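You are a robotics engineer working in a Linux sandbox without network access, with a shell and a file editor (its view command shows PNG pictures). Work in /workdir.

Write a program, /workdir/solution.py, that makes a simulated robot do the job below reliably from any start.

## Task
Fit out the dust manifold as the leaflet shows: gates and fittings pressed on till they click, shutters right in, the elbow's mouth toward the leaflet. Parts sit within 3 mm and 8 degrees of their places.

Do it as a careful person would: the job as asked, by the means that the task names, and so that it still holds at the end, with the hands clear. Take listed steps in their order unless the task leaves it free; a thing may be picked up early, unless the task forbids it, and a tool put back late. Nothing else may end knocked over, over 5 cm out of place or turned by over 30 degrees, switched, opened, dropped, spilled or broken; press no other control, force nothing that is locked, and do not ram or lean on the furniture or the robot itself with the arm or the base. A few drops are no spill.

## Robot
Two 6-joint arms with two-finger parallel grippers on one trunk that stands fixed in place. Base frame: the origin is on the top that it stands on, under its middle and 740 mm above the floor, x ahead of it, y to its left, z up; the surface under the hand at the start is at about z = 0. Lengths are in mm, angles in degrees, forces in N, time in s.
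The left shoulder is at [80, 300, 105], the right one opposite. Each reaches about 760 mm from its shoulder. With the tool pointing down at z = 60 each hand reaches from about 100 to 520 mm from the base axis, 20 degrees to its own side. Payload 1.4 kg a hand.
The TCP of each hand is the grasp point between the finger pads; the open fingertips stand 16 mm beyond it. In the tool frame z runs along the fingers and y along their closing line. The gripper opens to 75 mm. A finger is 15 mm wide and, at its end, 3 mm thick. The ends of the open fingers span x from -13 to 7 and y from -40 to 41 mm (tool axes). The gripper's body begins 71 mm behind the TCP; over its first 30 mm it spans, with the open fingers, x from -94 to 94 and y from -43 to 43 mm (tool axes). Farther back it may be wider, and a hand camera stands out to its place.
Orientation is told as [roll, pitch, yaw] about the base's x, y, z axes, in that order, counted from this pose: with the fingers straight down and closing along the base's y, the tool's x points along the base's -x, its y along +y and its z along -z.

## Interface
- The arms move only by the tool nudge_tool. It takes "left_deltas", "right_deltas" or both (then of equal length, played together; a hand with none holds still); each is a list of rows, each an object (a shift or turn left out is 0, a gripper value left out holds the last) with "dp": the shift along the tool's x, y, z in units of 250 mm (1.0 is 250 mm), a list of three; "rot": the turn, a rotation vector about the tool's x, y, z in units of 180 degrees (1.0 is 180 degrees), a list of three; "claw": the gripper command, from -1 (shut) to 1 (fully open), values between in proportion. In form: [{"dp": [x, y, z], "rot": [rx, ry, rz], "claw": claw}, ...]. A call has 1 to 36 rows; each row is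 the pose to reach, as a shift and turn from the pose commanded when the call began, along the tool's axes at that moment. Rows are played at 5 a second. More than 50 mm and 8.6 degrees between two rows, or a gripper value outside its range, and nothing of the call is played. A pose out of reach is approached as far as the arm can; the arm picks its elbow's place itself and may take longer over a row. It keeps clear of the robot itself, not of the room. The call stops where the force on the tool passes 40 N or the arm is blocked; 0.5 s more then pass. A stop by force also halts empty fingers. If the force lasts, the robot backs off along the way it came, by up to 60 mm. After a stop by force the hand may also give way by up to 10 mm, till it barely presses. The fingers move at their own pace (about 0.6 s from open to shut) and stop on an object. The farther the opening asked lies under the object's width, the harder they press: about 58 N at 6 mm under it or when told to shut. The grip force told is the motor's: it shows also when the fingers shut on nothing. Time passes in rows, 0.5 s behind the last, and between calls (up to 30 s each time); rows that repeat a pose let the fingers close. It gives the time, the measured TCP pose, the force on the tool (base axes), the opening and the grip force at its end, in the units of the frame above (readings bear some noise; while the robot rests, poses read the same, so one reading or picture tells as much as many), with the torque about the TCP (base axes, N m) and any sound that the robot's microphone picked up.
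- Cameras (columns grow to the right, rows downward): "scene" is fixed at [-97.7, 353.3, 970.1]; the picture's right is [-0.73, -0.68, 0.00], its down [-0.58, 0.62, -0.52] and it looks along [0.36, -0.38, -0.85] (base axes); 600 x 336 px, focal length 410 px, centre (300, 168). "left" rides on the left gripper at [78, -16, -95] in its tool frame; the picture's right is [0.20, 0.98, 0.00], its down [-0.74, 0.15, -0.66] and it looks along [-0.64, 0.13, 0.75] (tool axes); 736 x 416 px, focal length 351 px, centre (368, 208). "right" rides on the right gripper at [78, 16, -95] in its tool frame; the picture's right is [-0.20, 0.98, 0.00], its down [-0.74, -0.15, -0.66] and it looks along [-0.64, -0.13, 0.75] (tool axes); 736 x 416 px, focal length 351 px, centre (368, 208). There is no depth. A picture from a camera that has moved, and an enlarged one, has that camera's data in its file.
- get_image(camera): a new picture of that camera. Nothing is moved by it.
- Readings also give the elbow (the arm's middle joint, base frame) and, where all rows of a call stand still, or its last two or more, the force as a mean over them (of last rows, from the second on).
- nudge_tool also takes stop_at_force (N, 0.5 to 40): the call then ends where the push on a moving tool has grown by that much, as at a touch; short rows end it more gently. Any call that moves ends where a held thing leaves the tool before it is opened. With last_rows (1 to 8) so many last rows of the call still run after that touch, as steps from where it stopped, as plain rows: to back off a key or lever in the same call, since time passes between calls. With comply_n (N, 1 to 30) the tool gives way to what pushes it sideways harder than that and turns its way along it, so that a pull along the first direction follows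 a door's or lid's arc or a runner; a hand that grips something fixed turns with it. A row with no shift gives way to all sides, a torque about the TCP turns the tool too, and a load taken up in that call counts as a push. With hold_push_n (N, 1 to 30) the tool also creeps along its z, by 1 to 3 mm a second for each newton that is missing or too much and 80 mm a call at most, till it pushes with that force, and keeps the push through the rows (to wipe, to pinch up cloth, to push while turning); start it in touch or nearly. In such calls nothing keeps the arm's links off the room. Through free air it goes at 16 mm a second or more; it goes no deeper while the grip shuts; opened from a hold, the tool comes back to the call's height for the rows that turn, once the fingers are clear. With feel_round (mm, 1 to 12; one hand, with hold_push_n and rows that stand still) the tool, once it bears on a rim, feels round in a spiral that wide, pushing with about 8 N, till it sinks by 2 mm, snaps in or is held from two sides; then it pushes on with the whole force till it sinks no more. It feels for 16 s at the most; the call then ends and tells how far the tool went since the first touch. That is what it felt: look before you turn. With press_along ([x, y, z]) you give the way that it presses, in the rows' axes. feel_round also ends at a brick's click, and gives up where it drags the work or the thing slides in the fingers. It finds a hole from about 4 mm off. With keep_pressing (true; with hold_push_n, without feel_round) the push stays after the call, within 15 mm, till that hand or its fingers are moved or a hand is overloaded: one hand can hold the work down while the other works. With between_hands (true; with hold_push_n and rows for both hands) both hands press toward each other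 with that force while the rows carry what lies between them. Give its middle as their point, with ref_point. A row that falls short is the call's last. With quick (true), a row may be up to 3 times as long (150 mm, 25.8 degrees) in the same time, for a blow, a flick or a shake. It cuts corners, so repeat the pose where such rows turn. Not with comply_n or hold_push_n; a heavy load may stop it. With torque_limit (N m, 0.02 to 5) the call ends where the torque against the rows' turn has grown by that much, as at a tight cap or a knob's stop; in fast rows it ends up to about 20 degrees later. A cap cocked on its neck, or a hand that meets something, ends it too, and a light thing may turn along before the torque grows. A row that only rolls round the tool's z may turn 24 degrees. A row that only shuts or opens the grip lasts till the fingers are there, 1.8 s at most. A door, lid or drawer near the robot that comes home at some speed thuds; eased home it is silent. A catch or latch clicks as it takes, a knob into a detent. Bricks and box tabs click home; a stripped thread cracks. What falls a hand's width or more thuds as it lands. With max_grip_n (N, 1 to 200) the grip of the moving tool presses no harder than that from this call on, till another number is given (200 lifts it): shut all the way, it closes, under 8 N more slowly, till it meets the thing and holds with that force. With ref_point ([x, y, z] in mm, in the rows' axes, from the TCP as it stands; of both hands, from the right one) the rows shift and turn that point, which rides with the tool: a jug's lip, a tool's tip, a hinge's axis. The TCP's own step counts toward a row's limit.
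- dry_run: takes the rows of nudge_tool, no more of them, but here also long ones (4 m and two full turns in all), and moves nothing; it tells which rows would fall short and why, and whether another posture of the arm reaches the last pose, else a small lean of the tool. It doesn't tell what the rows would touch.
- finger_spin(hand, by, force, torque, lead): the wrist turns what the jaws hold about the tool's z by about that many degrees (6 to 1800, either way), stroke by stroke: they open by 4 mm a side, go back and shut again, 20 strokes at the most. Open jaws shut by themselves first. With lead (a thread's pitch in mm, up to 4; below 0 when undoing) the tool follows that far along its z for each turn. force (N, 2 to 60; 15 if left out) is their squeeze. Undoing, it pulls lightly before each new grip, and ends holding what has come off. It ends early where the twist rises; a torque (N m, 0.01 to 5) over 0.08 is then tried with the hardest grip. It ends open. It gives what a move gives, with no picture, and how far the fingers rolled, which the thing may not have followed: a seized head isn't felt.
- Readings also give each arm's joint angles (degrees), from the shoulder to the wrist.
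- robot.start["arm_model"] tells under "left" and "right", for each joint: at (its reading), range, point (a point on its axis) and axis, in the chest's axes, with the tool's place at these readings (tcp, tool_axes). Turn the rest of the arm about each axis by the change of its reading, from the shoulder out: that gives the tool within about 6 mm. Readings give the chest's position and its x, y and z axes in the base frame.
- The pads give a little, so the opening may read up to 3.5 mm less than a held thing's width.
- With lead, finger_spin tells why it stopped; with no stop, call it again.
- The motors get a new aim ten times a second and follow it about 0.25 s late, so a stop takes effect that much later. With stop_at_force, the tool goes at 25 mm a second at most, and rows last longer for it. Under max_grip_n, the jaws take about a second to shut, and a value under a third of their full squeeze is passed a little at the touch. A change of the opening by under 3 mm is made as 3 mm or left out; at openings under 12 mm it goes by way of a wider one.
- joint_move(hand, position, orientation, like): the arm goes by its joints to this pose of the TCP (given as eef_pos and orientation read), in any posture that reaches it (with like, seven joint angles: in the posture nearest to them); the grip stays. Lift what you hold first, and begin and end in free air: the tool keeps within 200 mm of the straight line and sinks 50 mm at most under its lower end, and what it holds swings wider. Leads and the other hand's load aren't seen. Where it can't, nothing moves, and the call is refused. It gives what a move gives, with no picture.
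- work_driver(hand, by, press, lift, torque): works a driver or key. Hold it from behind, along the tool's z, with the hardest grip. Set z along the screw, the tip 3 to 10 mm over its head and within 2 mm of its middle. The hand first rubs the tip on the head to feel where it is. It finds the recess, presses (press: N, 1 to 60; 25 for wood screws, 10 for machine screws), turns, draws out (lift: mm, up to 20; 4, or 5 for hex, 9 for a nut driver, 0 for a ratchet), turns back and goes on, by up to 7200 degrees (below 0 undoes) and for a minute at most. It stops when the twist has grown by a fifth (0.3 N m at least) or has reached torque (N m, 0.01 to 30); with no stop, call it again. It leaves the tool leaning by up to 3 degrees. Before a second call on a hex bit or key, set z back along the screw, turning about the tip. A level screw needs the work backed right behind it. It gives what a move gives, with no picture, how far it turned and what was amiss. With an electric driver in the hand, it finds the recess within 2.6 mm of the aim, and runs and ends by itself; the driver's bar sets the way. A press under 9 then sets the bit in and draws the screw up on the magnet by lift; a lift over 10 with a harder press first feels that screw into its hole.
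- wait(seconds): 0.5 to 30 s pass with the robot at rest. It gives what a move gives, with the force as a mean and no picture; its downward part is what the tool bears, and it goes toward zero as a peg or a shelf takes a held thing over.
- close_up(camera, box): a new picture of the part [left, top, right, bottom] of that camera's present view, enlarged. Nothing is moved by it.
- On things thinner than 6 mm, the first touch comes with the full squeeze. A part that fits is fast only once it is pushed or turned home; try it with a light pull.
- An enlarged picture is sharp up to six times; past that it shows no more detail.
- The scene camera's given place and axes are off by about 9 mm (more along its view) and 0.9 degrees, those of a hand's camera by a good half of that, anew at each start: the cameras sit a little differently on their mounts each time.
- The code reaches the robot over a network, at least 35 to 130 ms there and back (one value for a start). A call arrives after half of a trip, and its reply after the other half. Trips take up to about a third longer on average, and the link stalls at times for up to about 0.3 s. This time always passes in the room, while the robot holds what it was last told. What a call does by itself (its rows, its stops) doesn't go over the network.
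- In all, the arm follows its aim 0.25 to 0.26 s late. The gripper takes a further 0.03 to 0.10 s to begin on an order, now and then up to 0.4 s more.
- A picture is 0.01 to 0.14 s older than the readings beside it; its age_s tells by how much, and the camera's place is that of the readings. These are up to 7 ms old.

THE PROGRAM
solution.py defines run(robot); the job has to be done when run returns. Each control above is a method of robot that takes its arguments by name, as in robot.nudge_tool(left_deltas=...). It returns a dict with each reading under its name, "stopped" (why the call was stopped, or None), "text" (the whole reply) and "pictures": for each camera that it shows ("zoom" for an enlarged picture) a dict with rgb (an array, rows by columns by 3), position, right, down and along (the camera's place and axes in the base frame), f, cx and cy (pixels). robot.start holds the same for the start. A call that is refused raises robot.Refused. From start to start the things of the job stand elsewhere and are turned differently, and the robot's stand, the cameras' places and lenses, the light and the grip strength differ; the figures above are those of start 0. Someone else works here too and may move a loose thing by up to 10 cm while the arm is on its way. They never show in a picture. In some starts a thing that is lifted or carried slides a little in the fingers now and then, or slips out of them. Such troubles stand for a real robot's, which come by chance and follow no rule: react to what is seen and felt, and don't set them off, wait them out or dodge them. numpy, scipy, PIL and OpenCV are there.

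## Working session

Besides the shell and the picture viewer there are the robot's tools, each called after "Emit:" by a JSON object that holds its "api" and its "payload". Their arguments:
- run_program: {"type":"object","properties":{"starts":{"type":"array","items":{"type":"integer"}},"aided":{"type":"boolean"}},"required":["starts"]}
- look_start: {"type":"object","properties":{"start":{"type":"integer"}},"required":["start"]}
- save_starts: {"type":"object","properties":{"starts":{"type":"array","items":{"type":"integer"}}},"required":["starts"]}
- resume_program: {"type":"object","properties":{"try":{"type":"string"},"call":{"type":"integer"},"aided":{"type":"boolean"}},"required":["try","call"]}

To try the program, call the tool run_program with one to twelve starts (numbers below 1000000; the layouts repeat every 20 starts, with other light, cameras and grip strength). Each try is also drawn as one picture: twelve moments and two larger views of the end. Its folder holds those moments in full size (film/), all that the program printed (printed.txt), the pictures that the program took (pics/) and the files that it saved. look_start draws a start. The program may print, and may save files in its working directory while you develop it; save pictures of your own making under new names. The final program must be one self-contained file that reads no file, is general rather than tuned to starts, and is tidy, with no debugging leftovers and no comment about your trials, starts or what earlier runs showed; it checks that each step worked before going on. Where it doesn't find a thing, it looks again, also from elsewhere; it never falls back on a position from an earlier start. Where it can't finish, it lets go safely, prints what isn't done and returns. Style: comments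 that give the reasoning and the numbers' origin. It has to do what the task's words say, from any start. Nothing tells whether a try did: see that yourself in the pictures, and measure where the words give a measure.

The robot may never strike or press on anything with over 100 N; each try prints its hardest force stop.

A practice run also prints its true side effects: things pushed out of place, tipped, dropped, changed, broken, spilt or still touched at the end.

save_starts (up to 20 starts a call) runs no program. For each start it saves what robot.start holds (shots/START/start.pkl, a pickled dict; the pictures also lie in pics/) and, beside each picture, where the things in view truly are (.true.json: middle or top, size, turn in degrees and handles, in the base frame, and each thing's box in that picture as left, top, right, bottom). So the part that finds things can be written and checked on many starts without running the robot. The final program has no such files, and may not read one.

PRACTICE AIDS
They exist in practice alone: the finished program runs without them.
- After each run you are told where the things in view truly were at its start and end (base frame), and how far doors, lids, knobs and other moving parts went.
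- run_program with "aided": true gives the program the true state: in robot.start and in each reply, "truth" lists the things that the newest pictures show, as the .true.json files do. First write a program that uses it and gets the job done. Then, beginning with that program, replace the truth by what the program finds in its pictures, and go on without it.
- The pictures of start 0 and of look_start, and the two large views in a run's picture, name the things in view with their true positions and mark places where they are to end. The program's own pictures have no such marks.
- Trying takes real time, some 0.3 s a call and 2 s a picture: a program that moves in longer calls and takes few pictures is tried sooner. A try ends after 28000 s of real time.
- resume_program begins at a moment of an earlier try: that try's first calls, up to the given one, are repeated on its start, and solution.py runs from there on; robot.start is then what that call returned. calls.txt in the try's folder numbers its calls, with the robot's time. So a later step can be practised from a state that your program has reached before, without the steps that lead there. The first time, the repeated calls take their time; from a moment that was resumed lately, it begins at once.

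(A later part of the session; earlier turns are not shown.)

```bash
cd /workdir && cat s/60_table.py s/70_scout.py
```

```text
# ---------------------------------------------------------------------------------------------
# What stands on the table, and ways for the arms past it.

HOME = np.array([25.0, -15, 85, 75, 0, 0])      # high and drawn in, the hand over the table's near corner
TRUNK = [drum(60, 0, 80), box(-260, 30, -35, 35, 0, 800)]
MANIFOLD = [box(-42, 42, -185, 185, 0, DECK), box(-58.4, 58.4, -185, 185, 0, 10), box(-26, 26, -230, -185, 0, DECK)]
LEAFLET = [box(-3, 150, -214, 214, -80, 310)]
ANY_LEAFLET = placed(shift(72, 0, 0) @ ry(30), [box(0, 130, -285, 285, -60, 335)])      # until it is found
# Round the manifold's part of the bench: the wall, and other people's work to the right and to the left.
SURROUNDINGS = [box(300, 400, -1200, 1200, 0, 900), box(-240, 110, -1200, -495, 0, 22), box(-330, 300, -1200, -665, 0, 300),
                box(-330, 300, 630, 1200, 0, 30), box(-330, 300, 820, 1200, 0, 300)]
UNSEEN = [box(430, 900, -520, 400, 0, 290), box(0, 900, -700, 700, 0, 70)]         # until the manifold is found
CRUISE, BERTH = 65.0, 18.0                      # least height and clearance on the way from place to place


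class Part:
    """A part of the job. Loose, it has a pose, or None while that isn't known; fitted, it has a seat on the manifold."""

    def __init__(self, kind, colour, ports):
        self.kind, self.colour, self.ports = kind, colour, ports        # the ports that it may go to
        self.port = self.seat = self.pose = self.last_place = None
        self.failed = []                                                # grips that didn't come off
        self.forget()

    @property
    def fitted(self):
        return self.seat is not None

    def forget(self):
        if self.pose is not None:
            self.last_place = apply(self.pose, self.kind.mesh.middle)
        self.pose, self.merit = None, 0.0           # the merit tells how well the pictures bear out the pose
        self.facing_known = self.kind.name != 'gate'

    def __str__(self):
        return f'{self.colour} {self.kind.name}'


class Table:
    def __init__(self, arms, calibration, parts):
        self.arms, self.calibration, self.parts = arms, calibration, parts
        self.leaflet, self.random = ANY_LEAFLET, np.random.default_rng(0)

    @property
    def manifold(self):
        return self.calibration.manifold

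    def other(self, arm):
        return self.arms[arm is self.arms[0]]

    def pose_of(self, part):
        return self.manifold @ part.seat if part.fitted else part.pose

    def loose(self):
        return [part for part in self.parts if not part.fitted and all(arm.part is not part for arm in self.arms)]

    def standing(self, without=()):
        there = [part for part in self.parts if part.fitted] + [part for part in self.loose() if part.pose is not None]
        return [part for part in there if part not in without]

    def fixtures(self):
        if not self.calibration.sightings:
            return TRUNK + UNSEEN
        collars = [solid for colour in PORTS for solid in placed(port(colour), [drum(24.7, 0, RING)])]
        return TRUNK + placed(self.manifold, MANIFOLD + collars + self.leaflet + SURROUNDINGS)

    def part_solids(self, without=()):
        return [solid for part in self.standing(without) for solid in placed(self.pose_of(part), part.kind.solids)]

    def solids(self, arm, without=(), parked=False):
        """All that this arm could meet; parked tells that the other arm will have gone home by then."""
        other = self.other(arm)
        near, far = arm_solids(other.side, home(other) if parked else other.q)
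        return self.fixtures() + near + far + self.part_solids(without)

    def gaps(self, arm, qs, hand, solids, floor=0.0):
        """At each of these joint angles, how far the arm and the balls on its hand stay from everything."""
        qs = np.atleast_2d(qs)
        riding = carried(tool_pose(arm.side, qs), hand)
        balls = np.concatenate([riding, arm_balls(arm.side, qs)], axis=1)
        own = [clearance(arm_solids(arm.side, q)[0], r).min() for q, r in zip(qs, riding)]
        balls[..., 3] += max(0, 24 - 8 * self.calibration.count(arm))       # uncalibrated, it may be centimetres off
        return np.min([clearance(solids, balls).min(1), (balls[..., 2] - balls[..., 3]).min(1) - floor, own], axis=0)

    def route(self, arm, goal, berth):
        """Joint angles to pass on the way to goal: up, across and down again. None if there is no way."""
        hand, solids, start = hand_balls(arm), self.solids(arm), arm.q

        def clear(a, b, least=berth, floor=CRUISE - BERTH):
            return self.gaps(arm, spaced(arm.side, a, b, 14), hand, solids, floor).min() >= least

        def ways_up(q):
            # Turning the shoulder alone lifts the hand nearly straight, and never runs the wrist into its stop.
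            least = min(self.gaps(arm, q, hand, solids)[0], 8) - 1.5
            radius = max(norm(tool_pose(arm.side, q)[:2, 3] - (60, 300 * arm.side)), 200)
            ups = [q - (0, np.degrees(rise / radius), 0, 0, 0, 0) for rise in (0, 35, 70, 110, 170)]
            others = [q + self.random.normal((0, -6, -10, 0, 0, 0), (6, 8, 10, 12, 8, 8)) for _ in range(30)]
            usable = (up for up in ups + others if arm.margin(up) > -2 and clear(up, up) and clear(q, up, least, 0))
            return list(itertools.islice(usable, 4))

        if norm(between(arm.tool, tool_pose(arm.side, goal))[:3]) < 60 and np.abs(goal - start).max() < 25:
            if clear(start, goal, min(self.gaps(arm, [start, goal], hand, solids).min(), 8) - 1.5, 0):
                return [goal]
        leaving, arriving = ways_up(start), ways_up(goal)
        pairs = sorted(((i + j, i, j) for i in range(len(leaving)) for j in range(len(arriving))))
        for _, i, j in pairs:
            if clear(leaving[i], arriving[j]):
                return [leaving[i], arriving[j], goal]
        for _ in range(40 if pairs else 0):
            a, b = leaving[self.random.integers(len(leaving))], arriving[self.random.integers(len(arriving))]
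            via = (a + b) / 2 + self.random.normal((0, -15, -5, 0, 0, 0), (15, 15, 20, 20, 20, 20))
            if arm.margin(via) > 3 and clear(a, via) and clear(via, b):
                return [a, via, b, goal]
        return None

    def go(self, arm, goal):
        """Move there if there is a way; the narrower, the slower. The arm halts at bends, for its lag would cut them."""
        for berth in (BERTH, BERTH / 2):
            route = self.route(arm, goal, berth)
            for q in route or []:
                if norm((q - arm.q) * LEVER) > 4:
                    arm.follow([q], 30 * berth / BERTH, learn=False)
            if route:
                return True
        return False

    def lookouts(self, arm, targets, distances, steepest=90, flattest=45, count=2500):
        """Joint angles, drawn at random, that turn the camera to one of the targets from a safe place."""
        def draw(low, high):
            return self.random.uniform(low, high, count)
        at = targets[self.random.integers(len(targets), size=count)]
        # The gripper fills the picture's lower middle, so the target is put 12 degrees over the centre.
        camera = (shift(*at.T) @ rz(draw(-180, 180)) @ ry(90 - draw(flattest, steepest)) @ rx(180) @ rz(draw(-180, 180))
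                  @ shift(0, 0, -draw(*distances)) @ rx(-12))
        tools = camera @ inv(arm.mount)
        qs = joint_angles(arm.side, tools)
        inside = (np.abs(tools[:, 1, 3]) < 580) & (tools[:, 0, 3] > 90) & (tools[:, 2, 3] > CRUISE + 25)
        return qs[inside & (arm.margin(qs) > 4) & (np.abs(qs[:, 4]) < 60)]

    def in_sight(self, arm, qs, points, reach=0.0, solids=None):
        """Which points the camera would show from each of qs, with reach mm of the table round them."""
        cameras = tool_pose(arm.side, qs) @ arm.mount
        lens, seen = arm.lens_now(), True
        for step in [(0, 0, 0)] + [(reach, 0, 0), (-reach, 0, 0), (0, reach, 0), (0, -reach, 0)] * (reach > 0):
            c = apply(inv(cameras), points + step)
            seen = seen & (c[..., 2] > 60) & lens.shows(lens.pixels(c))
        if solids is not None:
            for row, q, camera in zip(seen, qs, cameras):
                row[row] = ~screened(solids + arm_solids(arm.side, q)[0], camera[:3, 3], points[row])
        return seen


def home(arm):
    return HOME * (arm.side, 1, 1, 1, 1, 1)


def hand_balls(arm):
    balls = gripper_balls(arm.side, arm.opening)
    return balls if arm.part is None else np.r_[balls, carried(arm.grip, arm.part.kind.balls)]


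# ---------------------------------------------------------------------------------------------
# Looking round: first for the manifold, which also calibrates the arms, then for the parts.

LEAST_MERIT, SURE_MERIT = 0.4, 0.62     # wood and shadows reach about 0.4, parts in plain view 0.6 to 1.2


def grid(x0, x1, y0, y1, step, z=0.0):
    return np.array([(x, y, z) for x in np.arange(x0, x1 + 1, step) for y in np.arange(y0, y1 + 1, step)])


class Scout(Table):
    def __init__(self, arms, parts):
        super().__init__(arms, Calibration(arms), parts)
        self.mesh, self.sightings = manifold_mesh(), []

    def go_home(self, arm):
        if norm((arm.q - home(arm)) * LEVER) > 40 and not self.go(arm, home(arm)):
            raise Setback(f'the {arm.name} arm finds no way home')

    def go_to_best(self, arm, qs, merits):
        """Move to the best of these joint angles that is clear of everything and has a way to it."""
        self.go_home(self.other(arm))
        hand, solids = hand_balls(arm), self.solids(arm)
        order = [i for i in np.argsort(-merits)[:60] if merits[i] > 0]
        roomy = (qs[i] for i in order if self.gaps(arm, qs[i], hand, solids, CRUISE - BERTH)[0] > BERTH + 12)
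        return any(self.go(arm, q) for q in itertools.islice(roomy, 6))

    def calibrate(self):
        """Show the manifold to each camera from several postures, as unlike each other as can be."""
        places = grid(380, 470, -300, 150, 45)          # where it may stand: ahead, within both arms' reach
        rows = (places[:, None] + COLLARS).reshape(-1, 3)
        untried = np.ones(len(places))
        for arm in self.arms * 6:
            qs = self.lookouts(arm, places, (360, 520), flattest=40)
            whole = self.covers(arm, qs, rows, farthest=580).reshape(len(qs), -1, 4).all(2)
            if self.go_to_best(arm, qs, whole @ untried) and self.sight_manifold(arm):
                break
            untried[self.covers(arm, arm.q[None], rows, farthest=580).reshape(-1, 4).all(1)] *= 0.1
        else:
            raise Hopeless('the manifold was not found')
        for arm in self.arms:
            tried = [s[1] for s in self.calibration.sightings if self.arms[s[0]] is arm] or [home(arm)]
            while self.calibration.count(arm) < 5 and len(tried) < 12:
                collars = apply(self.manifold, COLLARS)
                qs = self.lookouts(arm, collars[1:3], (230, 440), flattest=38, count=5000)
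                qs = qs[self.in_sight(arm, qs, collars, 45, placed(self.manifold, self.leaflet)).all(1)]
                unlike = norm((qs[:, None] - np.array(tried)) * (1, 1, 1, 1, 1, 0.5)).min(1)
                far = norm((tool_pose(arm.side, qs) @ arm.mount)[:, :3, 3] - collars.mean(0))
                if self.go_to_best(arm, qs, unlike / far):
                    self.sight_manifold(arm)
                tried.append(arm.q)
            if self.calibration.count(arm) < 3:
                raise Hopeless(f'the {arm.name} camera could not be calibrated')
        self.leaflet = placed(find_leaflet(self.sightings), LEAFLET)

    def sight_manifold(self, arm):
        fit = find_manifold(arm.look(), self.mesh)
        if fit and fit.score > 0.33:
            self.calibration.add(arm, fit)
            self.sightings.append(fit)
            return True
        return False

    def search(self, parts):
        """Look over the table for these parts, first where they were last, till they are found or all has been seen."""
        cells = apply(self.manifold, grid(-480, 240, -480, 560, 40, 15.0))
        cells = cells[clearance(self.fixed_ground(), np.c_[cells, np.zeros(len(cells))]) > 20]
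        worth = np.ones(len(cells))
        for part in parts:
            if part.last_place is not None:
                worth += 40 * np.exp(-(norm((cells - part.last_place)[:, :2]) / 110) ** 2)
        for _ in range(16):
            if all(part.merit > SURE_MERIT for part in parts) or worth.sum() < 4:
                break
            offers = []
            for arm in self.arms:
                qs = self.lookouts(arm, cells[self.random.choice(len(cells), 300, p=worth / worth.sum())], (280, 430), flattest=55)
                qs = qs[np.argsort(-(self.covers(arm, qs, cells) @ worth))[:60]]
                merits = self.covers(arm, qs, cells, self.solids(arm, self.loose(), parked=True)) @ worth
                offers.append((merits.max(initial=0) * (1 if norm(arm.q - home(arm)) < 10 else 1.5), arm, qs, merits))
            _, arm, qs, merits = max(offers, key=lambda offer: offer[0])
            if self.go_to_best(arm, qs, merits):
                self.notice(arm, arm.look())
                shown = self.covers(arm, arm.q[None], cells, self.solids(arm, self.loose()))[0]
                worth[shown] = np.maximum(worth[shown] / 5 - 1, 0)

    def fixed_ground(self):
        feet = [solid for arm in self.arms for solid in arm_solids(arm.side, home(arm))[0][:2]]
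        return self.fixtures() + feet

    def covers(self, arm, qs, cells, solids=None, farthest=520):
        """Which cells the camera would show whole, from near enough and steeply enough to tell the parts."""
        sight = (tool_pose(arm.side, qs) @ arm.mount)[:, None, :3, 3] - cells
        return self.in_sight(arm, qs, cells, 40, solids) & (norm(sight) < farthest) & (sight[..., 2] > 0.6 * norm(sight))

    def sight_parts(self, arm, view):
        """The loose parts that a picture shows, as (kind, colour, fit), the surest first."""
        loose, eye = self.loose(), view.pose[:3, 3]
        uv = np.dstack(np.meshgrid(*(np.arange(2.0, size, 4) for size in view.size)))
        ground = view.on_level(uv.reshape(-1, 2), 10).reshape(uv.shape[:2] + (3,))
        free = view.shows(uv) & (norm(ground - eye) < 640) & (eye[2] > 0.3 * norm(ground - eye))
        free[free] = ~screened(self.solids(arm, loose) + arm_solids(arm.side, arm.q)[0], eye, ground[free])
        if free.sum() < 400:
            return []
        tints, found = Tints(view, uv[free]), []
        free = cv2.resize(free.astype(np.uint8), view.size.tolist(), interpolation=cv2.INTER_NEAREST) & (view.blind == 0)
        for colour, kind in {part.colour: part.kind for part in loose}.items():
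            evidence = (2 * tints.masks[colour].astype(np.float32) - 1) * free
            for seed in seeds(view, evidence > 0):
                fit = identify(view, tints, evidence, seed, kind, colour)
                if fit and fit.merit > LEAST_MERIT:
                    found.append((kind, colour, fit))
        kept = []
        for kind, colour, fit in sorted(found, key=lambda sight: -sight[2].merit):
            if all(norm(apply(fit.pose, kind.mesh.middle) - apply(f.pose, k.mesh.middle)) > 38 for k, _, f in kept):
                kept.append((kind, colour, fit))
        return kept

    def notice(self, arm, view):
        """Bring the loose parts' poses up to date with a picture. Tells which parts it showed."""
        seen, strangers = [], []
        for kind, colour, fit in self.sight_parts(arm, view):
            same = [part for part in self.loose() if part.colour == colour and part not in seen and part.pose is not None
                    and norm(between(part.pose, fit.pose, kind.mesh.middle)[:3]) < 30]
            if same:
                self.revise(same[0], fit)
                seen.append(same[0])
            else:
                strangers.append((colour, fit))
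        for part in self.standing(seen):
            middle = apply(self.pose_of(part), part.kind.mesh.middle)
            if not part.fitted and self.covers(arm, arm.q[None], middle[None], self.solids(arm, [part]))[0, 0]:
                part.merit /= 2
                if part.merit < 0.25:
                    part.forget()
        for colour, fit in strangers:
            part = min((part for part in self.loose() if part.colour == colour and part not in seen),
                       key=lambda part: part.merit, default=None)
            if part and fit.merit > part.merit:
                part.forget()
                self.revise(part, fit)
                seen.append(part)
        return seen

    def revise(self, part, fit):
        """Take over a new fit of a part, unless it is a poor one that disagrees with a better."""
        pose = fit.pose
        if part.kind.name == 'gate' and part.pose is not None:
            pose = min(pose @ rz(np.array(SQUARE)), key=lambda P: norm(rotvec(P @ inv(part.pose))))
        alike = part.pose is not None and is_alike(part.kind, pose, part.pose, 15, 15)
        if alike or fit.merit > min(part.merit, SURE_MERIT):
            if not alike:
                part.forget()
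            part.pose, part.merit = pose if part.facing_known else fit.pose, max(part.merit, fit.merit)

    def inspect(self, part):
        """Look at a gate's sides, low and close, till one of them shows the slot."""
        for quarter in (0, 0, 90, 0, 90):
            middle, offers = apply(part.pose, part.kind.mesh.middle), []
            for arm in self.arms:
                qs = self.lookouts(arm, middle[None], (170, 420), steepest=55, flattest=22, count=6000)
                qs = qs[self.in_sight(arm, qs, middle[None], 45, self.solids(arm, [part], parked=True))[:, 0]]
                eyes = apply(inv(part.pose @ rz(quarter)), (tool_pose(arm.side, qs) @ arm.mount)[:, :3, 3]) - (0, 0, SLOT)
                merits = np.abs(unit(eyes)[:, 0]) - norm(eyes) / 1000
                offers.append((merits.max(initial=0), arm, qs, merits))
            for _, arm, qs, merits in sorted(offers, key=lambda offer: -offer[0]):
                if self.go_to_best(arm, qs, merits):
                    if part not in self.notice(arm, arm.look()):
                        raise Setback(f'the {part} is not where it was')
                    self.find_slot(part, arm.look(apply(part.pose, part.kind.mesh.middle), 50))
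                    break
            if part.facing_known:
                return
        raise Setback(f'the slot of the {part} cannot be made out')

    def find_slot(self, part, view):
        """Set a gate's pose so that its slot is at -x. That is one of its two shorter sides; the other is plain."""
        fits = [best_fit(view, part.kind.mesh, part.pose @ rz(a), (4, 4, 3, 1, 1, 5), (2, 1.3, 0.9, 0.6, 0.4), hops=1) for a in (0, 90)]
        pose = max(fits, key=lambda fit: fit.outline).pose
        if apply(inv(pose), view.pose[:3, 3])[0] > 0:
            pose = pose @ rz(180)
        lines = slot_lines(view, pose)
        dbg('slot', part, [round(f.outline, 2) for f in fits], lines, view.n)
        if lines is not None:
            part.pose, part.facing_known = pose if lines > 0.11 else pose @ rz(180), True
```

```bash
cd /workdir && cat s/80_plan.py s/85_work.py s/90_run.py
```

```text
# ---------------------------------------------------------------------------------------------
# Planning the grips. Few parts lie so that one arm can take them straight to their place: most are
# first put down nearer, turned or stood up, and gripped anew, by either arm.

BACK, HOVER = 55.0, 32.0        # mm from which the fingers come at a part, and a part comes at its place
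SHUTTER_IN = shift(-49.5, 0, SLOT - 2)          # a shutter's seat in its gate, as the leaflet's top view has it
SHUTTER_WAY = 56.5                              # from its tip at the slot's mouth to its seat


class Move:
    """One grip: the arm takes the part with it to the target, which is a port's seat or a pose on the table."""

    def __init__(self, part, arm, choice, target, upright, port_colour, cost):
        self.part, self.arm, self.choice, self.target, self.port, self.cost = part, arm, choice, target, port_colour, cost
        i = choice % len(part.kind.grip)
        self.grip, self.width = part.kind.grip[i], part.kind.width[i]
        self.release = target @ part.kind.tipped[i] if upright else target


class Planner(Scout):
    def gate_at(self, colour):
        return next(part for part in self.parts if part.kind.name == 'gate' and part.colour == colour)

    def seat_for(self, part, colour):
        """Where a part belongs at this port, in the manifold's frame."""
        gate = port(colour) @ shift(0, 0, RING - GATE_BODY[0])
        if part.kind.name == 'gate':
            return gate
        return self.gate_at(colour).seat @ SHUTTER_IN if part.kind.name == 'shutter' else gate @ shift(0, 0, GATE_BODY[1])

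    def goals(self, part):
        taken = [other.port for other in self.parts if other.kind is part.kind]
        turns = range(-90, 91, 15) if part.kind.is_round else [0]
        return [(colour, self.manifold @ self.seat_for(part, colour) @ rz(a)) for colour in part.ports if colour not in taken
                for a in turns]

    def free_places(self, part, count=450):
        """Places on the open table in front of the manifold, drawn at random and turned at random."""
        x, y, yaw = self.random.uniform((-330, -400, -180), (-115, 480, 180), (6 * count, 3)).T
        places = self.manifold @ shift(x, y, 0) @ rz(yaw)
        room = clearance(self.fixed_ground() + self.part_solids([part]), np.c_[places[:, :3, 3] + (0, 0, 15), np.full(len(x), 45)])
        return places[(room > 22) & (places[:, 0, 3] > 150)][:count]

    def strain(self, arm, tools):
        """A cost for each tool pose: small in an easy posture, growing near the joints' stops, infinite beyond."""
        q = joint_angles(arm.side, tools)
        margin = arm.margin(q)
        twisted = np.nan_to_num(np.maximum(np.abs(q[..., 4]) - 35, 0) / 30 + np.maximum(np.abs(q[..., 5]) - 85, 0) / 40)
        return np.where(margin > 3, 2.5 / np.maximum(margin - 1, 2) + twisted ** 2, np.inf)

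    def grip_costs(self, poses, grips, allowed, leaving):
        """For each pose, arm and grip, the cost of the worst posture at the grip and at the ends of its straight ways."""
        tools = poses[:, None] @ grips[allowed]
        costs = np.full((len(poses), 2, len(grips)), np.inf)
        for k, arm in enumerate(self.arms):
            cost = self.strain(arm, tools)
            i, j = np.nonzero(np.isfinite(cost))
            for end in (tools[i, j] @ shift(0, 0, -BACK), shift(*leaving) @ tools[i, j]):
                cost[i, j] = np.maximum(cost[i, j], self.strain(arm, end))
            costs[:, k, allowed] = cost + 1
        return costs.reshape(len(poses), 2 * len(grips))

    def room_for(self, arm, tool, width, leaving, without):
        """The least clearance while the open hand comes at a grip, and while it takes the part away."""
        tools = np.r_[tool @ shift(0, 0, -np.array([0, 12, 30, BACK])), shift(*np.outer(leaving, (0.5, 1))) @ tool]
        return self.gaps(arm, joint_angles(arm.side, tools), gripper_balls(arm.side, opening_for(width)),
                         self.solids(arm, without, parked=True), floor=-60).min()

    def plan(self, part):
        """The first move of the cheapest series of up to four grips that takes a part to its place, or None."""
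        kind, goals, rest = part.kind, self.goals(part), part.kind.rest_of(part.pose)
        count, up = len(kind.grip), np.array([0, 0, HOVER])
        out = -(SHUTTER_WAY + 15) * self.manifold[:3, 0] if kind.name == 'shutter' else up
        # The nodes are where it lies, places to put it down upright or as it lies, and its seats.
        groups = [(part.pose[None], kind.grip, kind.over_table[rest], up),
                  (self.free_places(part) @ kind.rests[0], kind.tipped @ kind.grip, kind.over_table[0], up),
                  (self.free_places(part)[:999 * rest] @ kind.rests[rest], kind.grip, kind.over_table[rest], up),
                  (np.array([pose for _, pose in goals]), kind.grip, kind.fits, out)]
        poses, costs = np.concatenate([g[0] for g in groups]), np.concatenate([self.grip_costs(*g) for g in groups])
        group = np.repeat(np.arange(4), [len(g[0]) for g in groups])
        upright, seats = (group == 1) | ((group == 0) & (rest == 0)), np.flatnonzero(group == 3)
        no_taking = np.where((upright[:, None] & np.tile(kind.sideways, 2)) | (group == 3)[:, None], np.inf, 0)
        costs[seats] += np.tile((kind.lean - 24) / 20, 2) ** 2          # with this lean the camera sees the joint best
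        for failed in part.failed:
            costs[0, failed] += 3
        checked = set()
        for _ in range(600):
            # onward[n][node, grip]: the cost from putting the part there with that grip, with n more grips to come.
            taking, onward = costs + no_taking, [np.where((group == 3)[:, None], costs, np.inf)]
            for _ in range(3):
                further = (taking + onward[-1].min(0)).min(1, keepdims=True)
                further[0] = np.inf
                onward.append(costs + further)
            totals = [(taking[0] + each.min(0)).min() for each in onward]
            if not np.isfinite(min(totals)):
                return None
            node, series = 0, []
            for each in onward[int(np.argmin(totals))::-1]:
                grip = int(np.argmin(taking[node] + each.min(0)))
                series += [(node, grip), (int(np.argmin(each[:, grip])), grip)]
                node = series[-1][0]
            colour = goals[node - seats[0]][0]
            # Clearance is slow to reckon, so it is added only to the grips that come up as the best.
            fresh = [step for step in series if step not in checked]
            if not fresh:
                node, grip = series[1]
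                return Move(part, self.arms[grip // count], grip, poses[node], group[node] == 1,
                            colour if group[node] == 3 else None, min(totals))
            for node, grip in fresh:
                checked.add((node, grip))
                _, grips, _, leaving = groups[group[node]]
                without = [part] + [other for other in self.parts if group[node] == 3 and other.port == colour]
                room = self.room_for(self.arms[grip // count], poses[node] @ grips[grip % count], kind.width[grip % count], leaving, without)
                costs[node, grip] += np.inf if room < 2.5 else max(0, (5 if group[node] == 3 else 12) - room) / 5
                if room < 2.5:
                    break
        return None


def make_stages(kinds):
    """The leaflet's steps, in their order: the gates, the shutters, and the fittings on the gates."""
    fittings = ('elbow', 'black'), ('reducer', 'grey'), ('cuff', 'orange'), ('cap', 'white')
    return [[Part(kinds['gate'], colour, [colour]) for colour in PORTS],
            [Part(kinds['shutter'], 'steel', PORTS) for _ in PORTS],
            [Part(kinds[name], colour, [where]) for (name, colour), where in zip(fittings, PORTS)]]


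# ---------------------------------------------------------------------------------------------
# Taking parts, putting them down, and fitting them.

FINE = (2.4, 1.6, 1.1, 0.8, 0.55, 0.4)          # spreads (mm) for a fit whose guess is good
POOR, GOOD = 0.33, 0.5                          # outlines: a fit that has missed its thing stays under 0.3
PUSHES = (12, 19, 25, 31, 36, 41)               # N; a push fit takes up to 25, and the joints' friction some 10 more
UP = np.array([0, 0, 1.0])


def close_fit(view, mesh, guess, doubt, others=(), changes=()):
    """A fit from a good guess. Where that comes out weak, it is tried again from each of these changes to the guess."""
    fit = best_fit(view, mesh, guess, doubt, FINE, others)
    for change in changes:
        if fit.outline < GOOD:
            fit = max(fit, best_fit(view, mesh, change @ guess, doubt, FINE, others, hops=1), key=lambda f: f.outline + f.score)
    return fit


class Worker(Planner):
    def __init__(self, arms, parts):
        super().__init__(arms, parts)
        self.collar = Mesh(collar_skin())

    def reach(self, arm, tool):
        q = joint_angles(arm.side, tool)
        if arm.margin(q) < 0 or not self.go(arm, q):
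            raise Setback(f'the {arm.name} arm finds no way')

    def refind(self, arm, part, doubt):
        """Fit a loose part anew from close by. The arm may be a centimetre off there, and the part may have been moved."""
        view, mesh = arm.look(), part.kind.mesh
        steps = [between(part.pose, fit.pose, mesh.middle)[:3] for _, colour, fit in self.sight_parts(arm, view) if colour == part.colour]
        guesses = [part.pose] + [shift(*step) @ part.pose for step in steps if norm(step) < 25]
        fits = [best_fit(view, mesh, guess, (doubt, doubt, doubt, 1.5, 1.5, doubt), (doubt / 2,) + FINE) for guess in guesses]
        fit = max(fits, key=lambda f: f.outline + f.score)
        dbg(f'[{view.n}] refind {part}', between(part.pose, fit.pose, part.kind.mesh.middle), f'{fit.outline:.2f} {fit.score:.2f} {fit.count}', len(fits))
        show(view, 'refind', [(part.kind.mesh, fit.pose)])
        if fit.outline < POOR:
            part.forget()
            self.notice(arm, view)
            raise Setback(f'the {part} is not where it was')
        part.pose = fit.pose

    def pick(self, move):
        arm, part = move.arm, move.part
        self.go_home(self.other(arm))
        arm.set_opening(opening_for(move.width))
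        self.reach(arm, part.pose @ move.grip @ shift(0, 0, -BACK))
        self.refind(arm, part, 8)
        arm.way_out = -BACK * arm.tool[:3, 2]
        arm.glide(part.pose @ move.grip @ shift(0, 0, -14), pace=5)
        self.refind(arm, part, 3)
        tool = part.pose @ move.grip
        arm.settle(tool, -12 * tool[:3, 2], 1.8, tries=3)
        arm.part, arm.grip, arm.way_out = part, inv(arm.tool) @ part.pose, HOVER * UP
        arm.set_opening(0)
        dbg('  width', arm.opening, move.width, 'grip off', between(arm.grip, inv(move.grip), part.kind.mesh.middle))
        if not -5 < arm.opening - move.width < 3:
            self.let_go(arm, move.width)
            part.forget()
            raise Setback(f'the fingers missed the {part}')
        arm.grip = shift(0, -apply(arm.grip, apply(move.grip, (0, 0, 8)))[1], 0) @ arm.grip
        arm.glide(shift(0, 0, HOVER) @ arm.tool, learn=False)
        arm.way_out = None
        self.measure_grip(arm)

    def measure_grip(self, arm, view=None, others=()):
        """Find the held part's pose in the hand. It may have slid between the pads, or turned about their line."""
        mesh, guess, pads = arm.part.kind.mesh, arm.tool @ arm.grip, arm.tool @ shift(0, 0, 8)
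        view = view or arm.look(apply(guess, mesh.middle), 60)
        slides = [pads @ shift(x, 0, z) @ ry(a) @ inv(pads) for z in (0, 7, 14) for a in (0, 14, -14, 28, -28) for x in (0, 7, -7)]
        fit = close_fit(view, mesh, guess, (2.5,) * 6, others, slides)
        dbg(f'[{view.n}] in hand', between(guess, fit.pose, mesh.middle), f'{fit.outline:.2f} {fit.score:.2f} {fit.count}')
        show(view, 'hand', [(mesh, fit.pose)] + list(others))
        if fit.outline < POOR:
            raise Setback(f'the {arm.part} cannot be made out in the hand')
        arm.grip = inv(arm.tool) @ fit.pose

    def let_go(self, arm, width):
        arm.relax()
        arm.set_opening(opening_for(width))
        arm.part, arm.way_out = None, -BACK * arm.tool[:3, 2]
        arm.glide(arm.tool @ shift(0, 0, -BACK), learn=False)
        arm.way_out = None

    def put_down(self, arm, release, target):
        """Lower the held part by feel till the table takes it, for the table's height is known only to a centimetre."""
        part, tool = arm.part, release @ inv(arm.grip)
        arm.glide(shift(0, 0, 14) @ tool, pace=5)
        for height in (4, -3, -9, -15, -21):
            arm.glide(shift(0, 0, height) @ tool, pace=3, learn=False)
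            if arm.tool[2, 3] - tool[2, 3] > height + 4.5:
                break
        dbg('  put down', height, between(tool, arm.tool), 'lag', arm.lag, arm.force)
        part.pose = shift(*(arm.tool - tool)[:3, 3]) @ target
        self.let_go(arm, arm.opening)
        self.refind(arm, part, 8)

    def set_aside(self, move):
        self.reach(move.arm, shift(0, 0, HOVER) @ move.release @ inv(move.arm.grip))
        self.measure_grip(move.arm)
        self.put_down(move.arm, move.release, move.target)

    def sight_joint(self, move, seat, spot):
        """Measure the held part and its seat in one picture of a spot in the seat's frame. Gives the seat's pose."""
        arm, part, gate = move.arm, move.part, self.gate_at(move.port)
        mesh, host = (self.collar, port(move.port)) if part is gate else (gate.kind.mesh, gate.seat)
        inside = inv(self.manifold @ host) @ move.target
        view, host = arm.look(apply(seat, spot), 60), seat @ inv(inside)
        self.measure_grip(arm, view, [(mesh, host)])
        fit = close_fit(view, mesh, host, (3, 3, 3, 0.3, 0.3, 1), [(part.kind.mesh, arm.tool @ arm.grip)],
                        shift(*(6 * np.r_[np.eye(3), -np.eye(3)]).T))
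        dbg(f'[{view.n}] host', between(host, fit.pose), f'{fit.outline:.2f} {fit.score:.2f} {fit.count}')
        show(view, 'joint', [(mesh, fit.pose), (part.kind.mesh, arm.tool @ arm.grip)])
        if fit.outline < POOR:
            raise Setback(f'the seat of the {part} cannot be made out')
        dbg('   part from seat', euler(inv(fit.pose @ inside) @ arm.tool @ arm.grip))
        return fit.pose @ inside

    def lead_in(self, move, out, depth, tip):
        """Start the held part into its seat. In the part's frame, it comes from the side out, and its tip goes in by depth."""
        arm, seat, spot = move.arm, move.target, np.add(tip, (depth + 8) * out)

        def tool(short):
            return seat @ shift(*(short * out)) @ inv(arm.grip)

        def off():
            return apply(inv(seat) @ arm.tool @ arm.grip, tip) - tip

        self.reach(arm, tool(depth + 20))
        seat = self.sight_joint(move, seat, spot)
        arm.glide(tool(depth + 10), pace=3)
        for _ in range(7):
            back = 12 * seat[:3, :3] @ out
            arm.settle(tool(depth + 4.5), back, 0.9, apply(arm.grip, tip))
            seat = self.sight_joint(move, seat, spot)
            if norm(np.cross(off(), out)) < 1.6:
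                arm.way_out = (depth + 12) * unit(back)
                arm.run_up(tool(depth), back, beyond=14)
                dbg('  entered', off(), 'F', arm.force, 'lag', arm.lag)
                if off() @ out < depth - 5:
                    return seat
        raise Setback(f'the {move.part} does not go into its seat')

    def press_on(self, move):
        arm, part = move.arm, move.part
        depth = GATE_BODY[0] if part.kind.name == 'gate' else GATE_TOP - GATE_BODY[1]
        seat = self.lead_in(move, UP, depth, (0, 0, 0))
        arm.sounds = ''
        for force in PUSHES:
            arm.press(seat @ inv(arm.grip), -force * UP)
            dbg('  pressed', force, euler(inv(seat) @ arm.tool @ arm.grip), 'F', arm.force, 'lag', arm.lag, arm.sounds)
            if 'snap' in arm.sounds:
                return seat
        raise Setback(f'the {part} did not click')

    def slide_in(self, move):
        arm = move.arm
        seat = self.lead_in(move, np.array([-1.0, 0, 0]), SHUTTER_WAY, (76, 0, 2))
        for force in (2, 5, 8, 11):
            arm.press(seat @ inv(arm.grip), force * seat[:3, 0])
            dbg('  pushed', force, euler(inv(seat) @ arm.tool @ arm.grip), 'F', arm.force, 'lag', arm.lag, arm.sounds)
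            seat = self.sight_joint(move, seat, (15, 0, 10))
            if force > 2 and apply(inv(seat) @ arm.tool @ arm.grip, (0, 0, 0))[0] > -1.5:
                return seat
        raise Setback('a shutter does not go right in')

    def carry_out(self, move):
        arm, part = move.arm, move.part
        dbg(f'== {move.part} {move.arm.name} lean {move.part.kind.lean[move.choice % len(move.part.kind.grip)]} width {move.width} to', move.port, euler(move.target))
        self.pick(move)
        if move.port is None:
            return self.set_aside(move)
        seat = self.slide_in(move) if part.kind.name == 'shutter' else self.press_on(move)
        part.port, part.seat = move.port, self.seat_for(part, move.port)
        self.let_go(arm, move.width)
        view = arm.look(apply(seat, (0, 0, 15)), 60)
        show(view, 'done', [(part.kind.mesh, seat)])

    def recover(self, arm):
        """Get an arm free and empty, wherever a setback left it."""
        step = np.zeros(3) if arm.way_out is None else arm.way_out
        if arm.aim is None:
            arm.regain(step + 25 * UP * (arm.way_out is None))
        elif arm.way_out is not None:
            arm.relax()
            arm.glide(shift(*step) @ arm.tool, pace=6, learn=False)
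        arm.way_out, part = None, arm.part
        if part is not None and arm.opening < 6:
            part.pose, arm.part = arm.tool @ arm.grip, None
            part.forget()
        elif part is not None:
            self.reach(arm, shift(0, 0, HOVER) @ part.pose @ inv(arm.grip))
            self.put_down(arm, part.pose, part.pose)


# ---------------------------------------------------------------------------------------------
# The job.

MOST_STEPS = 70         # it takes some 25 grips and looks; the rest is room for setbacks


def advance(worker, todo):
    """Take one step toward fitting these parts: find what is missing, or make the cheapest move."""
    missing = [part for part in worker.loose() if part.pose is None]
    if missing:
        worker.search(missing)
    known = [part for part in todo if part.pose is not None]
    for part in known:
        if not part.facing_known:
            worker.inspect(part)
    move = min(filter(None, map(worker.plan, known)), key=lambda move: move.cost, default=None)
    if move is None:
        for part in known:
            part.forget()
        raise Setback('no way is found to take the ' + ' or the '.join(map(str, todo)))
    try:
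        worker.carry_out(move)
    except Setback:
        move.part.failed.append(move.choice)
        raise


def work(worker, stages):
    for _ in range(MOST_STEPS):
        try:
            for arm in worker.arms:
                worker.recover(arm)
            todo = next((todo for stage in stages if (todo := [part for part in stage if not part.fitted])), None)
            if todo is None:
                return
            checkpoint(worker, 'step')
            advance(worker, todo)
        except Setback as setback:
            print(f'[{worker.arms[0].robot.n}] Setback: {setback}.')
            dbg('SETBACK', setback)
```

```bash
cd /workdir && cat d/dev.py d/full.py res.py sh.py dl.py ed.py
```

```text
import pickle as _pickle, time as _time
np.set_printoptions(precision=2, suppress=True, linewidth=170)
class Rec:
    def __init__(s, robot):
        s._r = robot; s.start = robot.start; s.Refused = robot.Refused; s.n = 0; s.truth = robot.start.get('truth'); s.t = 0
        s.f = open('log.pkl', 'wb'); s.put('start', {}, robot.start)
    def put(s, name, kw, r):
        r = dict(r); r.pop('text', None) if name != 'dry_run' and not r.get('stopped') else None
        if 'pictures' in r:
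            r['pictures'] = {c: dict(p, rgb=cv2.imencode('.png', p['rgb'])[1].tobytes()) for c, p in r['pictures'].items()}
        _pickle.dump((s.n, name, kw, r), s.f); s.f.flush()
    def note(s, tag, **kw):
        _pickle.dump((s.n, 'note:' + tag, kw, {}), s.f); s.f.flush()
    def __getattr__(s, name):
        fn = getattr(s._r, name)
        def call(**kw):
            s.n += 1
            r = fn(**kw); s.put(name, kw, r)
            s.truth = r.get('truth', s.truth); s.t = r.get('time_s', s.t)
            for k, v in r.items():
                if ('heard' in k and v != 'snap') or ('out of reach' in k and s.n > 8) or (k == 'stopped' and v): print(f'  [{s.n}] {k}: {v}')
            return r
        return call
_dbg = open('debug.txt', 'w')
def dbg(*a): print(*a, file=_dbg, flush=True)
def euler(T): return np.r_[T[:3, 3], Rotation.from_matrix(T[:3, :3]).as_euler('xyz', degrees=True)]
_look = Arm.look
def _look2(self, at=None, reach=0):
    v = _look(self, at, reach); v.n = self.robot.n
    self.robot.note('look', arm=self.name, camera=v.pose, tool=self.tool, opening=self.opening, bare=self.bare, offset=self.offset, grip=self.grip, part=str(self.part))
    return v
Arm.look = _look2
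_add = Calibration.add
def _add2(self, arm, fit):
    before = between(fit.pose, self.manifold, (0, 0, DECK)) if self.sightings else 0
    _add(self, arm, fit)
    P = arm.tool @ arm.mount @ inv(fit.view.pose) @ fit.pose
    dbg(f'[{arm.robot.n}] sight {arm.name} {fit.score:.2f} q', np.round(arm.q), 'miss', before, '->', between(P, self.manifold, (0, 0, DECK)))
    arm.robot.note('calib', values=self.values.copy(), mounts=self.mounts, manifold=self.manifold)
Calibration.add = _add2
_play = Arm.play
def _play2(self, aims, opening=None, **o):
    q0 = self.bare
    try: _play(self, aims, opening, **o)
    finally:
        self.robot.note('play', arm=self.name, aim=np.array(aims[-1]), lag=self.lag, bare=self.bare, q0=q0, rows=len(aims), force=self.force)
        if np.abs(self.lag).max() > 3 and self.part is None: print(f'  [{self.robot.n}] big lag', self.lag, 'at', self.aim)
Arm.play = _play2
def state_of(S):
    return dict(n=S.arms[0].robot.n, values=S.calibration.values.copy(), mounts=S.calibration.mounts, sightings=list(S.calibration.sightings), leaflet=S.leaflet,
                arms=[{k: _pickle.loads(_pickle.dumps(v)) for k, v in vars(a).items() if k not in ('robot', 'part', 'lens')} | dict(held=a.part and S.parts.index(a.part), f=a.lens.f) for a in S.arms],
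                parts=[{k: v for k, v in vars(p).items() if k != 'kind'} for p in S.parts], random=S.random.bit_generator.state)
def checkpoint(S, tag):
    dbg(f'[{S.arms[0].robot.n}] checkpoint', tag)
    S.arms[0].robot.note('checkpoint', label=tag, state=state_of(S))
def show(view, tag, items):
    _robot.note('show', view=view.n, label=tag, poses=[(getattr(m, 'name', None), P) for m, P in items], camera=view.pose)
def named(W):
    for p in W.parts: p.kind.mesh.name = p.kind.name
    W.collar.name, W.mesh.name = 'collar', 'manifold'
def resumed(robot, blob):
    import base64, zlib
    st = _pickle.loads(zlib.decompress(base64.b64decode(blob))); robot.n = st['n']; arms = []
    stages = make_stages(make_kinds()); parts = sum(stages, [])
    for s in st['arms']:
        a = Arm.__new__(Arm); vars(a).update(s); a.robot = robot; a.part = None if s['held'] is None else parts[s['held']]
        a.lens = View(dict(f=s['f'], cx=368, cy=208, rgb=np.zeros((416, 736, 3), np.uint8)), np.eye(4)); arms.append(a)
    W = Worker(arms, parts)
    for p, s in zip(parts, st['parts']): vars(p).update(s)
    W.calibration.values, W.calibration.mounts, W.calibration.sightings, W.leaflet = st['values'], st['mounts'], st['sightings'], st['leaflet']
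    W.random.bit_generator.state = st['random']
    vars(W).update(st.get('extra', {}))
    return W, stages
def run(robot):
    global _robot
    _robot = robot = Rec(robot); t0 = _time.time()
    if 'BLOB' in globals():
        W, stages = resumed(robot, BLOB); named(W)
    else:
        arms = [Arm(robot, n) for n in ('left', 'right')]
        for a in arms: a.wake(home(a))
        stages = make_stages(make_kinds())
        W = Worker(arms, sum(stages, [])); named(W)
        W.calibrate(); robot.note('search')
    global MOST_STEPS
    MOST_STEPS = globals().get('MOVES', 36)
    work(W, stages)
    for a in W.arms: W.go_home(a)
    print('done', [str(p) for p in W.parts if not p.fitted], robot.n, robot.t, round(_time.time() - t0), round(_time.process_time()))
# usage: res.py RUN [checkpoint call or -1] [moves] : writes d/blob.py, builds, prints the call to resume at
import sys;exec(open('/workdir/dl.py').read())
import base64,zlib
C=[e[2] for e in load(sys.argv[1],False) if e[1]=='note:checkpoint'];n=int(sys.argv[2]) if len(sys.argv)>2 else -1
c=[c for c in C if n<0 or c['state']['n']<=n][-1]
open('/workdir/d/blob.py','w').write(f"BLOB={base64.b64encode(zlib.compress(pickle.dumps(c['state'])))!r}\nMOVES={sys.argv[3] if len(sys.argv)>3 else 99}\n")
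os.system('/workdir/build.sh dev blob '+(sys.argv[4] if len(sys.argv)>4 else 'go'));print('resume',sys.argv[1],'at',c['state']['n'],c['label'])
# usage: sh.py RUN views(a-b or a,b,c) [labels|all] [cols] : montage of the fits shown
import sys;exec(open('/workdir/dl.py').read())
K=make_kinds();M={k:v.mesh for k,v in K.items()};M['collar']=Mesh(collar_skin());M['manifold']=manifold_mesh()
want=set(n for w in sys.argv[2].split(',') for n in range(int(w.split('-')[0]),int(w.split('-')[-1])+1));L=load(sys.argv[1],False);labels=sys.argv[3].split(',') if len(sys.argv)>3 and sys.argv[3]!='all' else None
S={e[2]['view']:e[2] for e in L if e[1]=='note:show'};ims=[]
for v in views(sys.argv[1]):
    s=S.get(v.n,dict(label='look',poses=[]))
    if v.n in want and (labels is None or s['label'] in labels):
        ims.append(label(cv2.resize(draw(v,[(M[n],P,c) for (n,P),c in zip(s['poses'],[(255,0,255),(0,255,255),(0,255,0)])]),(736,416)),f"{v.n} {s['label']}"))
cols=int(sys.argv[4]) if len(sys.argv)>4 else 3
print(len(ims));save(ims[:cols*cols+cols],cols=cols,w=min(736,1600//cols))
# development: load the library and helpers
import glob,pickle,time,os,sys,json
for f in sorted(glob.glob('/workdir/s/*.py')): exec(compile(open(f).read(),f,'exec'))
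np.set_printoptions(precision=2,suppress=True,linewidth=170)
def load(run,decode=True):
    f=(glob.glob(f'/workdir/runs/{run}/log.pkl') or sorted(glob.glob(f'/workdir/runs/{run}*/log.pkl')))[0];out=[]
    with open(f,'rb') as h:
        while True:
            try: e=pickle.load(h)
            except EOFError: break
            if decode:
              for p in e[3].get('pictures',{}).values(): p['rgb']=cv2.imdecode(np.frombuffer(p['rgb'],np.uint8),1)
            out.append(e)
    return out
def draw(view,items,k=1,flip=True):
    im=cv2.resize(np.clip(view.image,0,255).astype(np.uint8),None,fx=k,fy=k,interpolation=cv2.INTER_CUBIC)
    for n,it in enumerate(items):
        m,P=it[:2];col=it[2] if len(it)>2 else (255,0,255)
        e=Edges(view,m,P,[(a[0],a[1]) for j,a in enumerate(items) if j!=n] if len(items)<4 else (),most=3000)
        for u in (e.place(P)[0]+.5)*k-.5 if len(e.at) else []: cv2.circle(im,tuple(np.round(u*16).astype(int).tolist()),10,col,-1,cv2.LINE_AA,4)
    return np.ascontiguousarray(im[::-1,::-1]) if flip else im
def label(im,text): return cv2.putText(np.ascontiguousarray(im),text,(4,14),0,.45,(255,0,255),1,cv2.LINE_AA)
def save(ims,path='/workdir/tmp/m.png',cols=2,w=None):
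    if w: ims=[cv2.resize(i,(w,int(i.shape[0]*w/i.shape[1])),interpolation=cv2.INTER_AREA) for i in ims]
    H=max(i.shape[0] for i in ims);W=max(i.shape[1] for i in ims);R=-(-len(ims)//cols);M=np.zeros((H*R,W*min(cols,len(ims)),3),np.uint8)
    for k,i in enumerate(ims): M[k//cols*H:k//cols*H+i.shape[0],k%cols*W:k%cols*W+i.shape[1]]=i
    cv2.imwrite(path,M[:,:,::-1])
def euler(T): return np.r_[T[:3,3],Rotation.from_matrix(T[:3,:3]).as_euler('xyz',degrees=True)]
def views(run):
    """the logged looks: View with .n,.arm,.info,.truth; .final = pose by the last calibration"""
    L=load(run);out=[];cal=([e[2] for e in L if e[1]=='note:calib'] or [None])[-1];phase='cal'
    for n,name,kw,r in L:
        if 'pictures' in r and name in('get_image','close_up'): pic=r['pictures'].get('zoom') or r['pictures'][kw['camera']];truth=r.get('truth')
        if name=='note:search': phase='search'
        if name=='note:look':
            v=View(pic,kw['camera']);side=1 if kw['arm']=='left' else -1;v.blank(gripper_skins(side,kw['opening']),kw['tool'])
            v.n,v.arm,v.info,v.truth,v.side,v.phase,v.rgb=n,kw['arm'],kw,truth,side,phase,pic['rgb'];v.manifold=cal and cal['manifold'];out.append(v)
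    return out
def calviews(run):
    """views with the pose given by the run's last calibration"""
    L=load(run,False);cal=[e[2] for e in L if e[1]=='note:calib'][-1];V=views(run);things={}
    for e in L:
        for t in e[3].get('truth',[]): things[(t['name'],tuple(t['centre']))]=t
    for v in V:
        k=int(v.side<0);x=cal['values'][9*k:9*k+9]
        v.pose=tool_pose(v.side,v.info['bare']+x[:6])@twist(np.r_[0,0,0,x[6:]],np.zeros(3))@cal['mounts'][k];v.things=list(things.values())
    return V
def kind_of(name):
    for key,k,c in (('shutter','shutter','steel'),('gate','gate',name.split()[0]),('elbow','elbow','black'),('reducer','reducer','grey'),('cuff','cuff','orange'),('blanking','cap','white')):
        if key in name: return k,c
    return None,None
def silhouette(v,mesh,P):
    m=np.zeros(v.blind.shape,np.uint8)
    for tri in np.round(v.pixels(mesh.facing(inv(v.pose)@P))*8).astype(np.int32): cv2.fillConvexPoly(m,tri,1,8,3)
    return m
class FakeArm(Arm):
    def __init__(s,side): s.side=side;s.name='left' if side>0 else 'right';s.offset=np.zeros(6);s.part=s.grip=s.mount=None;s.opening=2.;s.bare=home(s)
def all_parts(K): return sum(make_stages(K),[])
def fake_scout(run,K):
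    L=load(run,False);cal=[e[2] for e in L if e[1]=='note:calib'][-1];V=calviews(run)
    arms=[FakeArm(1),FakeArm(-1)]
    for k,a in enumerate(arms): a.mount=cal['mounts'][k];a.offset=cal['values'][9*k:9*k+6];a.lens=View(dict(f=V[0].f,cx=368,cy=208,rgb=np.zeros((416,736,3),np.uint8)),np.eye(4))
    S=Planner(arms,all_parts(K));S.calibration.values=cal['values'];S.calibration.sightings=[(0,)]*5+[(1,)]*5
    class F: pass
    fits=[]
    for v in V:
        if v.phase=='cal': f=F();f.view=v;f.pose=v.manifold;fits.append(f)
    S.leaflet=placed(find_leaflet(fits[:10]),LEAFLET)
    return S,V
def pose_arms(S,v):
    a=S.arms[int(v.side<0)];a.bare=v.info['bare'];a.opening=v.info['opening'];o=S.other(a);o.bare=home(o)-o.offset;return a
def restore(run,label=None,K=None):
    st=[e[2]['state'] for e in load(run,False) if e[1]=='note:checkpoint' and (label is None or e[2]['label']==label)][-1]
    K=K or make_kinds();arms=[FakeArm(1),FakeArm(-1)];S=Worker(arms,all_parts(K))
    for a,s in zip(arms,st['arms']):
        vars(a).update(s);a.part=None if s['held'] is None else S.parts[s['held']];a.lens=View(dict(f=s['f'],cx=368,cy=208,rgb=np.zeros((416,736,3),np.uint8)),np.eye(4))
    for p,s in zip(S.parts,st['parts']): vars(p).update(s)
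    S.calibration.values,S.calibration.mounts,S.calibration.sightings,S.leaflet=st['values'],st['mounts'],st['sightings'],st['leaflet'];S.random.bit_generator.state=st['random']
    return S
def dbg(*a): pass
def sub(p,old,new,n=1):
    p='/workdir/'+p;s=open(p).read();assert s.count(old)>=1,(p,old);open(p,'w').write(s.replace(old,new) if n==0 else s.replace(old,new,n))
def cut(p,start,end,new):
    p='/workdir/'+p;s=open(p).read();a=s.index(start);b=s.index(end,a) if end else len(s);open(p,'w').write(s[:a]+new+s[b:])
```

```bash
cd /workdir && export OMP_NUM_THREADS=1 OPENBLAS_NUM_THREADS=1 && for s in 1 2 3 4; do echo "#### start $s"; grep -n -B7 -A1 "seat of the steel" runs/018_start$s/debug.txt | head -24 | cut -c1-190; done
```

```text
#### start 1
111-[285] refind steel shutter [-0.27 -4.07  0.19 -0.25 -0.17 -0.08] 0.42 0.58 139 1
112-[287] refind steel shutter [ 0.88 -0.95 -0.09  0.35  0.22 -0.09] 0.42 0.56 148 1
113-   run [-0.78  1.56  0.31  0.36  0.07 -0.79] lag [ 0.45  0.85  0.97 -0.85 -0.77  0.28]
114-  width 24.8 25.6 grip off [-1.1  -0.8   0.67 -0.   -0.18 -0.85]
115-[292] in hand [  0.52  -0.11 -15.52   9.4   26.33  -0.52] 0.64 0.48 52
116-[296] in hand [ 1.57 -0.21 -0.31 -0.34  0.42  0.08] 0.68 0.50 51
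117-[296] host [-5.32 -0.82  0.09  0.    0.    0.  ] 0.28 0.26 65
118:SETBACK the seat of the steel shutter cannot be made out
119-  put down -3 [ 4.27 -2.56  4.45 -1.15 -1.34  0.99] lag [-0.52  1.01  1.34 -0.68 -0.28  0.73] [-1.1  0.9  3.3]
#### start 2
199-   run [-0.42  0.21 -0.7   0.24  0.06  0.01] lag [ 0.44  0.83 -1.59 -1.11 -0.52 -0.55]
200-[422] in hand [-0.34 -0.14 -0.14  0.02  0.28  0.2 ] 0.71 0.52 51
201-[422] host [ 2.32  1.94 -7.99 -0.03  0.1  -0.14] 0.41 0.34 93
202-   part from seat [-63.37  -2.73   8.43  -0.2    0.12   0.33]
203-   run [ 0.31  0.48  0.31 -0.16 -0.07  0.05] lag [ 0.55  0.67 -1.45 -1.3  -0.63 -0.57]
204-[425] in hand [-0.2   0.21 -0.05  0.01  0.13 -0.  ] 0.72 0.52 51
205-[425] host [ 0.09 -2.5   8.93 -0.03  0.03  0.16] 0.18 0.36 63
206:SETBACK the seat of the steel shutter cannot be made out
207-  put down -3 [ 3.8   4.53  3.92  1.5  -1.2  -0.28] lag [-0.51  0.53  1.21 -0.73  1.2  -0.13] [-1.4  0.2  3.6]
#### start 3
192-   part from seat [-65.87  -4.91   2.67  -0.09   0.32  -0.28]
193-   run [ 2.76  1.38  1.15 -0.09 -0.13  0.41] lag [ 0.63  0.89 -1.6  -1.61 -0.48 -0.68]
194-   run [ 2.44  0.3   0.21 -0.2   0.06  0.32] lag [ 0.9   1.14 -1.92 -1.6  -0.64 -0.6 ]
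195-   run [ 2.9   1.22  0.74  0.03 -0.54  0.31] lag [ 1.04  1.21 -1.68 -2.32 -0.22 -0.85]
196-   run [ 2.47  0.06  1.65 -0.53 -0.44  0.35] lag [ 1.21  1.15 -1.63 -2.81 -0.2  -0.71]
197-[383] in hand [-0.14 -0.23 -0.04 -0.04  0.04  0.24] 0.69 0.48 45
198-[383] host [ 0.54 -6.57  2.33 -0.03  0.01 -0.02] 0.29 0.23 82
199:SETBACK the seat of the steel shutter cannot be made out
200-  put down -3 [ 4.32 -1.66  2.88  0.17 -0.88 -0.43] lag [-0.38  0.89  1.78 -2.41 -1.26  1.34] [-2.  -2.1  8.6]
#### start 4
231-[461] refind steel shutter [ 3.4  -5.14  6.38 -0.66  0.16 -0.42] 0.35 0.56 143 2
232-[463] refind steel shutter [-0.47 -1.86 -0.43  0.19  0.14  0.26] 0.52 0.62 131 2
233-   run [-0.51  0.78 -1.67  0.67 -0.14 -0.7 ] lag [-0.46  1.43 -1.38 -0.72 -0.65 -0.04]
234-  width 25.0 25.6 grip off [-1.69  0.47 -1.45  0.1  -0.56 -0.79]
235-[468] in hand [  0.81  -2.11 -17.12  26.59  11.55  -0.52] 0.67 0.45 57
236-[472] in hand [ 0.49  0.31 -0.12  0.17  0.27 -0.2 ] 0.71 0.49 55
237-[472] host [ 1.67  3.89 -1.19 -0.01 -0.01  0.1 ] 0.33 0.29 59
238:SETBACK the seat of the steel shutter cannot be made out
239-  put down -3 [ 2.49 -4.42  3.83 -1.26 -0.42  0.18] lag [-0.54  1.19  1.16 -1.01  0.84  0.32] [0.5 0.1 1.9]
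```

```bash
cd /workdir && export OMP_NUM_THREADS=1 OPENBLAS_NUM_THREADS=1 && python3 sh.py 018_start1 287,292,296 all 3 && cp tmp/m.png tmp/m1.png && python3 sh.py 018_start2 416-425 all 3 && cp tmp/m.png tmp/m2.png && python3 sh.py 018_start3 360-383 all 3 && cp tmp/m.png tmp/m3.png && python3 -c "
import cv2,numpy as np
ims=[cv2.imread(f'tmp/m{k}.png') for k in (1,2,3)]
W=max(i.shape[1] for i in ims)
cv2.imwrite('tmp/m.png',np.vstack([np.pad(i,((0,0),(0,W-i.shape[1]),(0,0))) for i in ims]))"
```

```text
3
3
5
```

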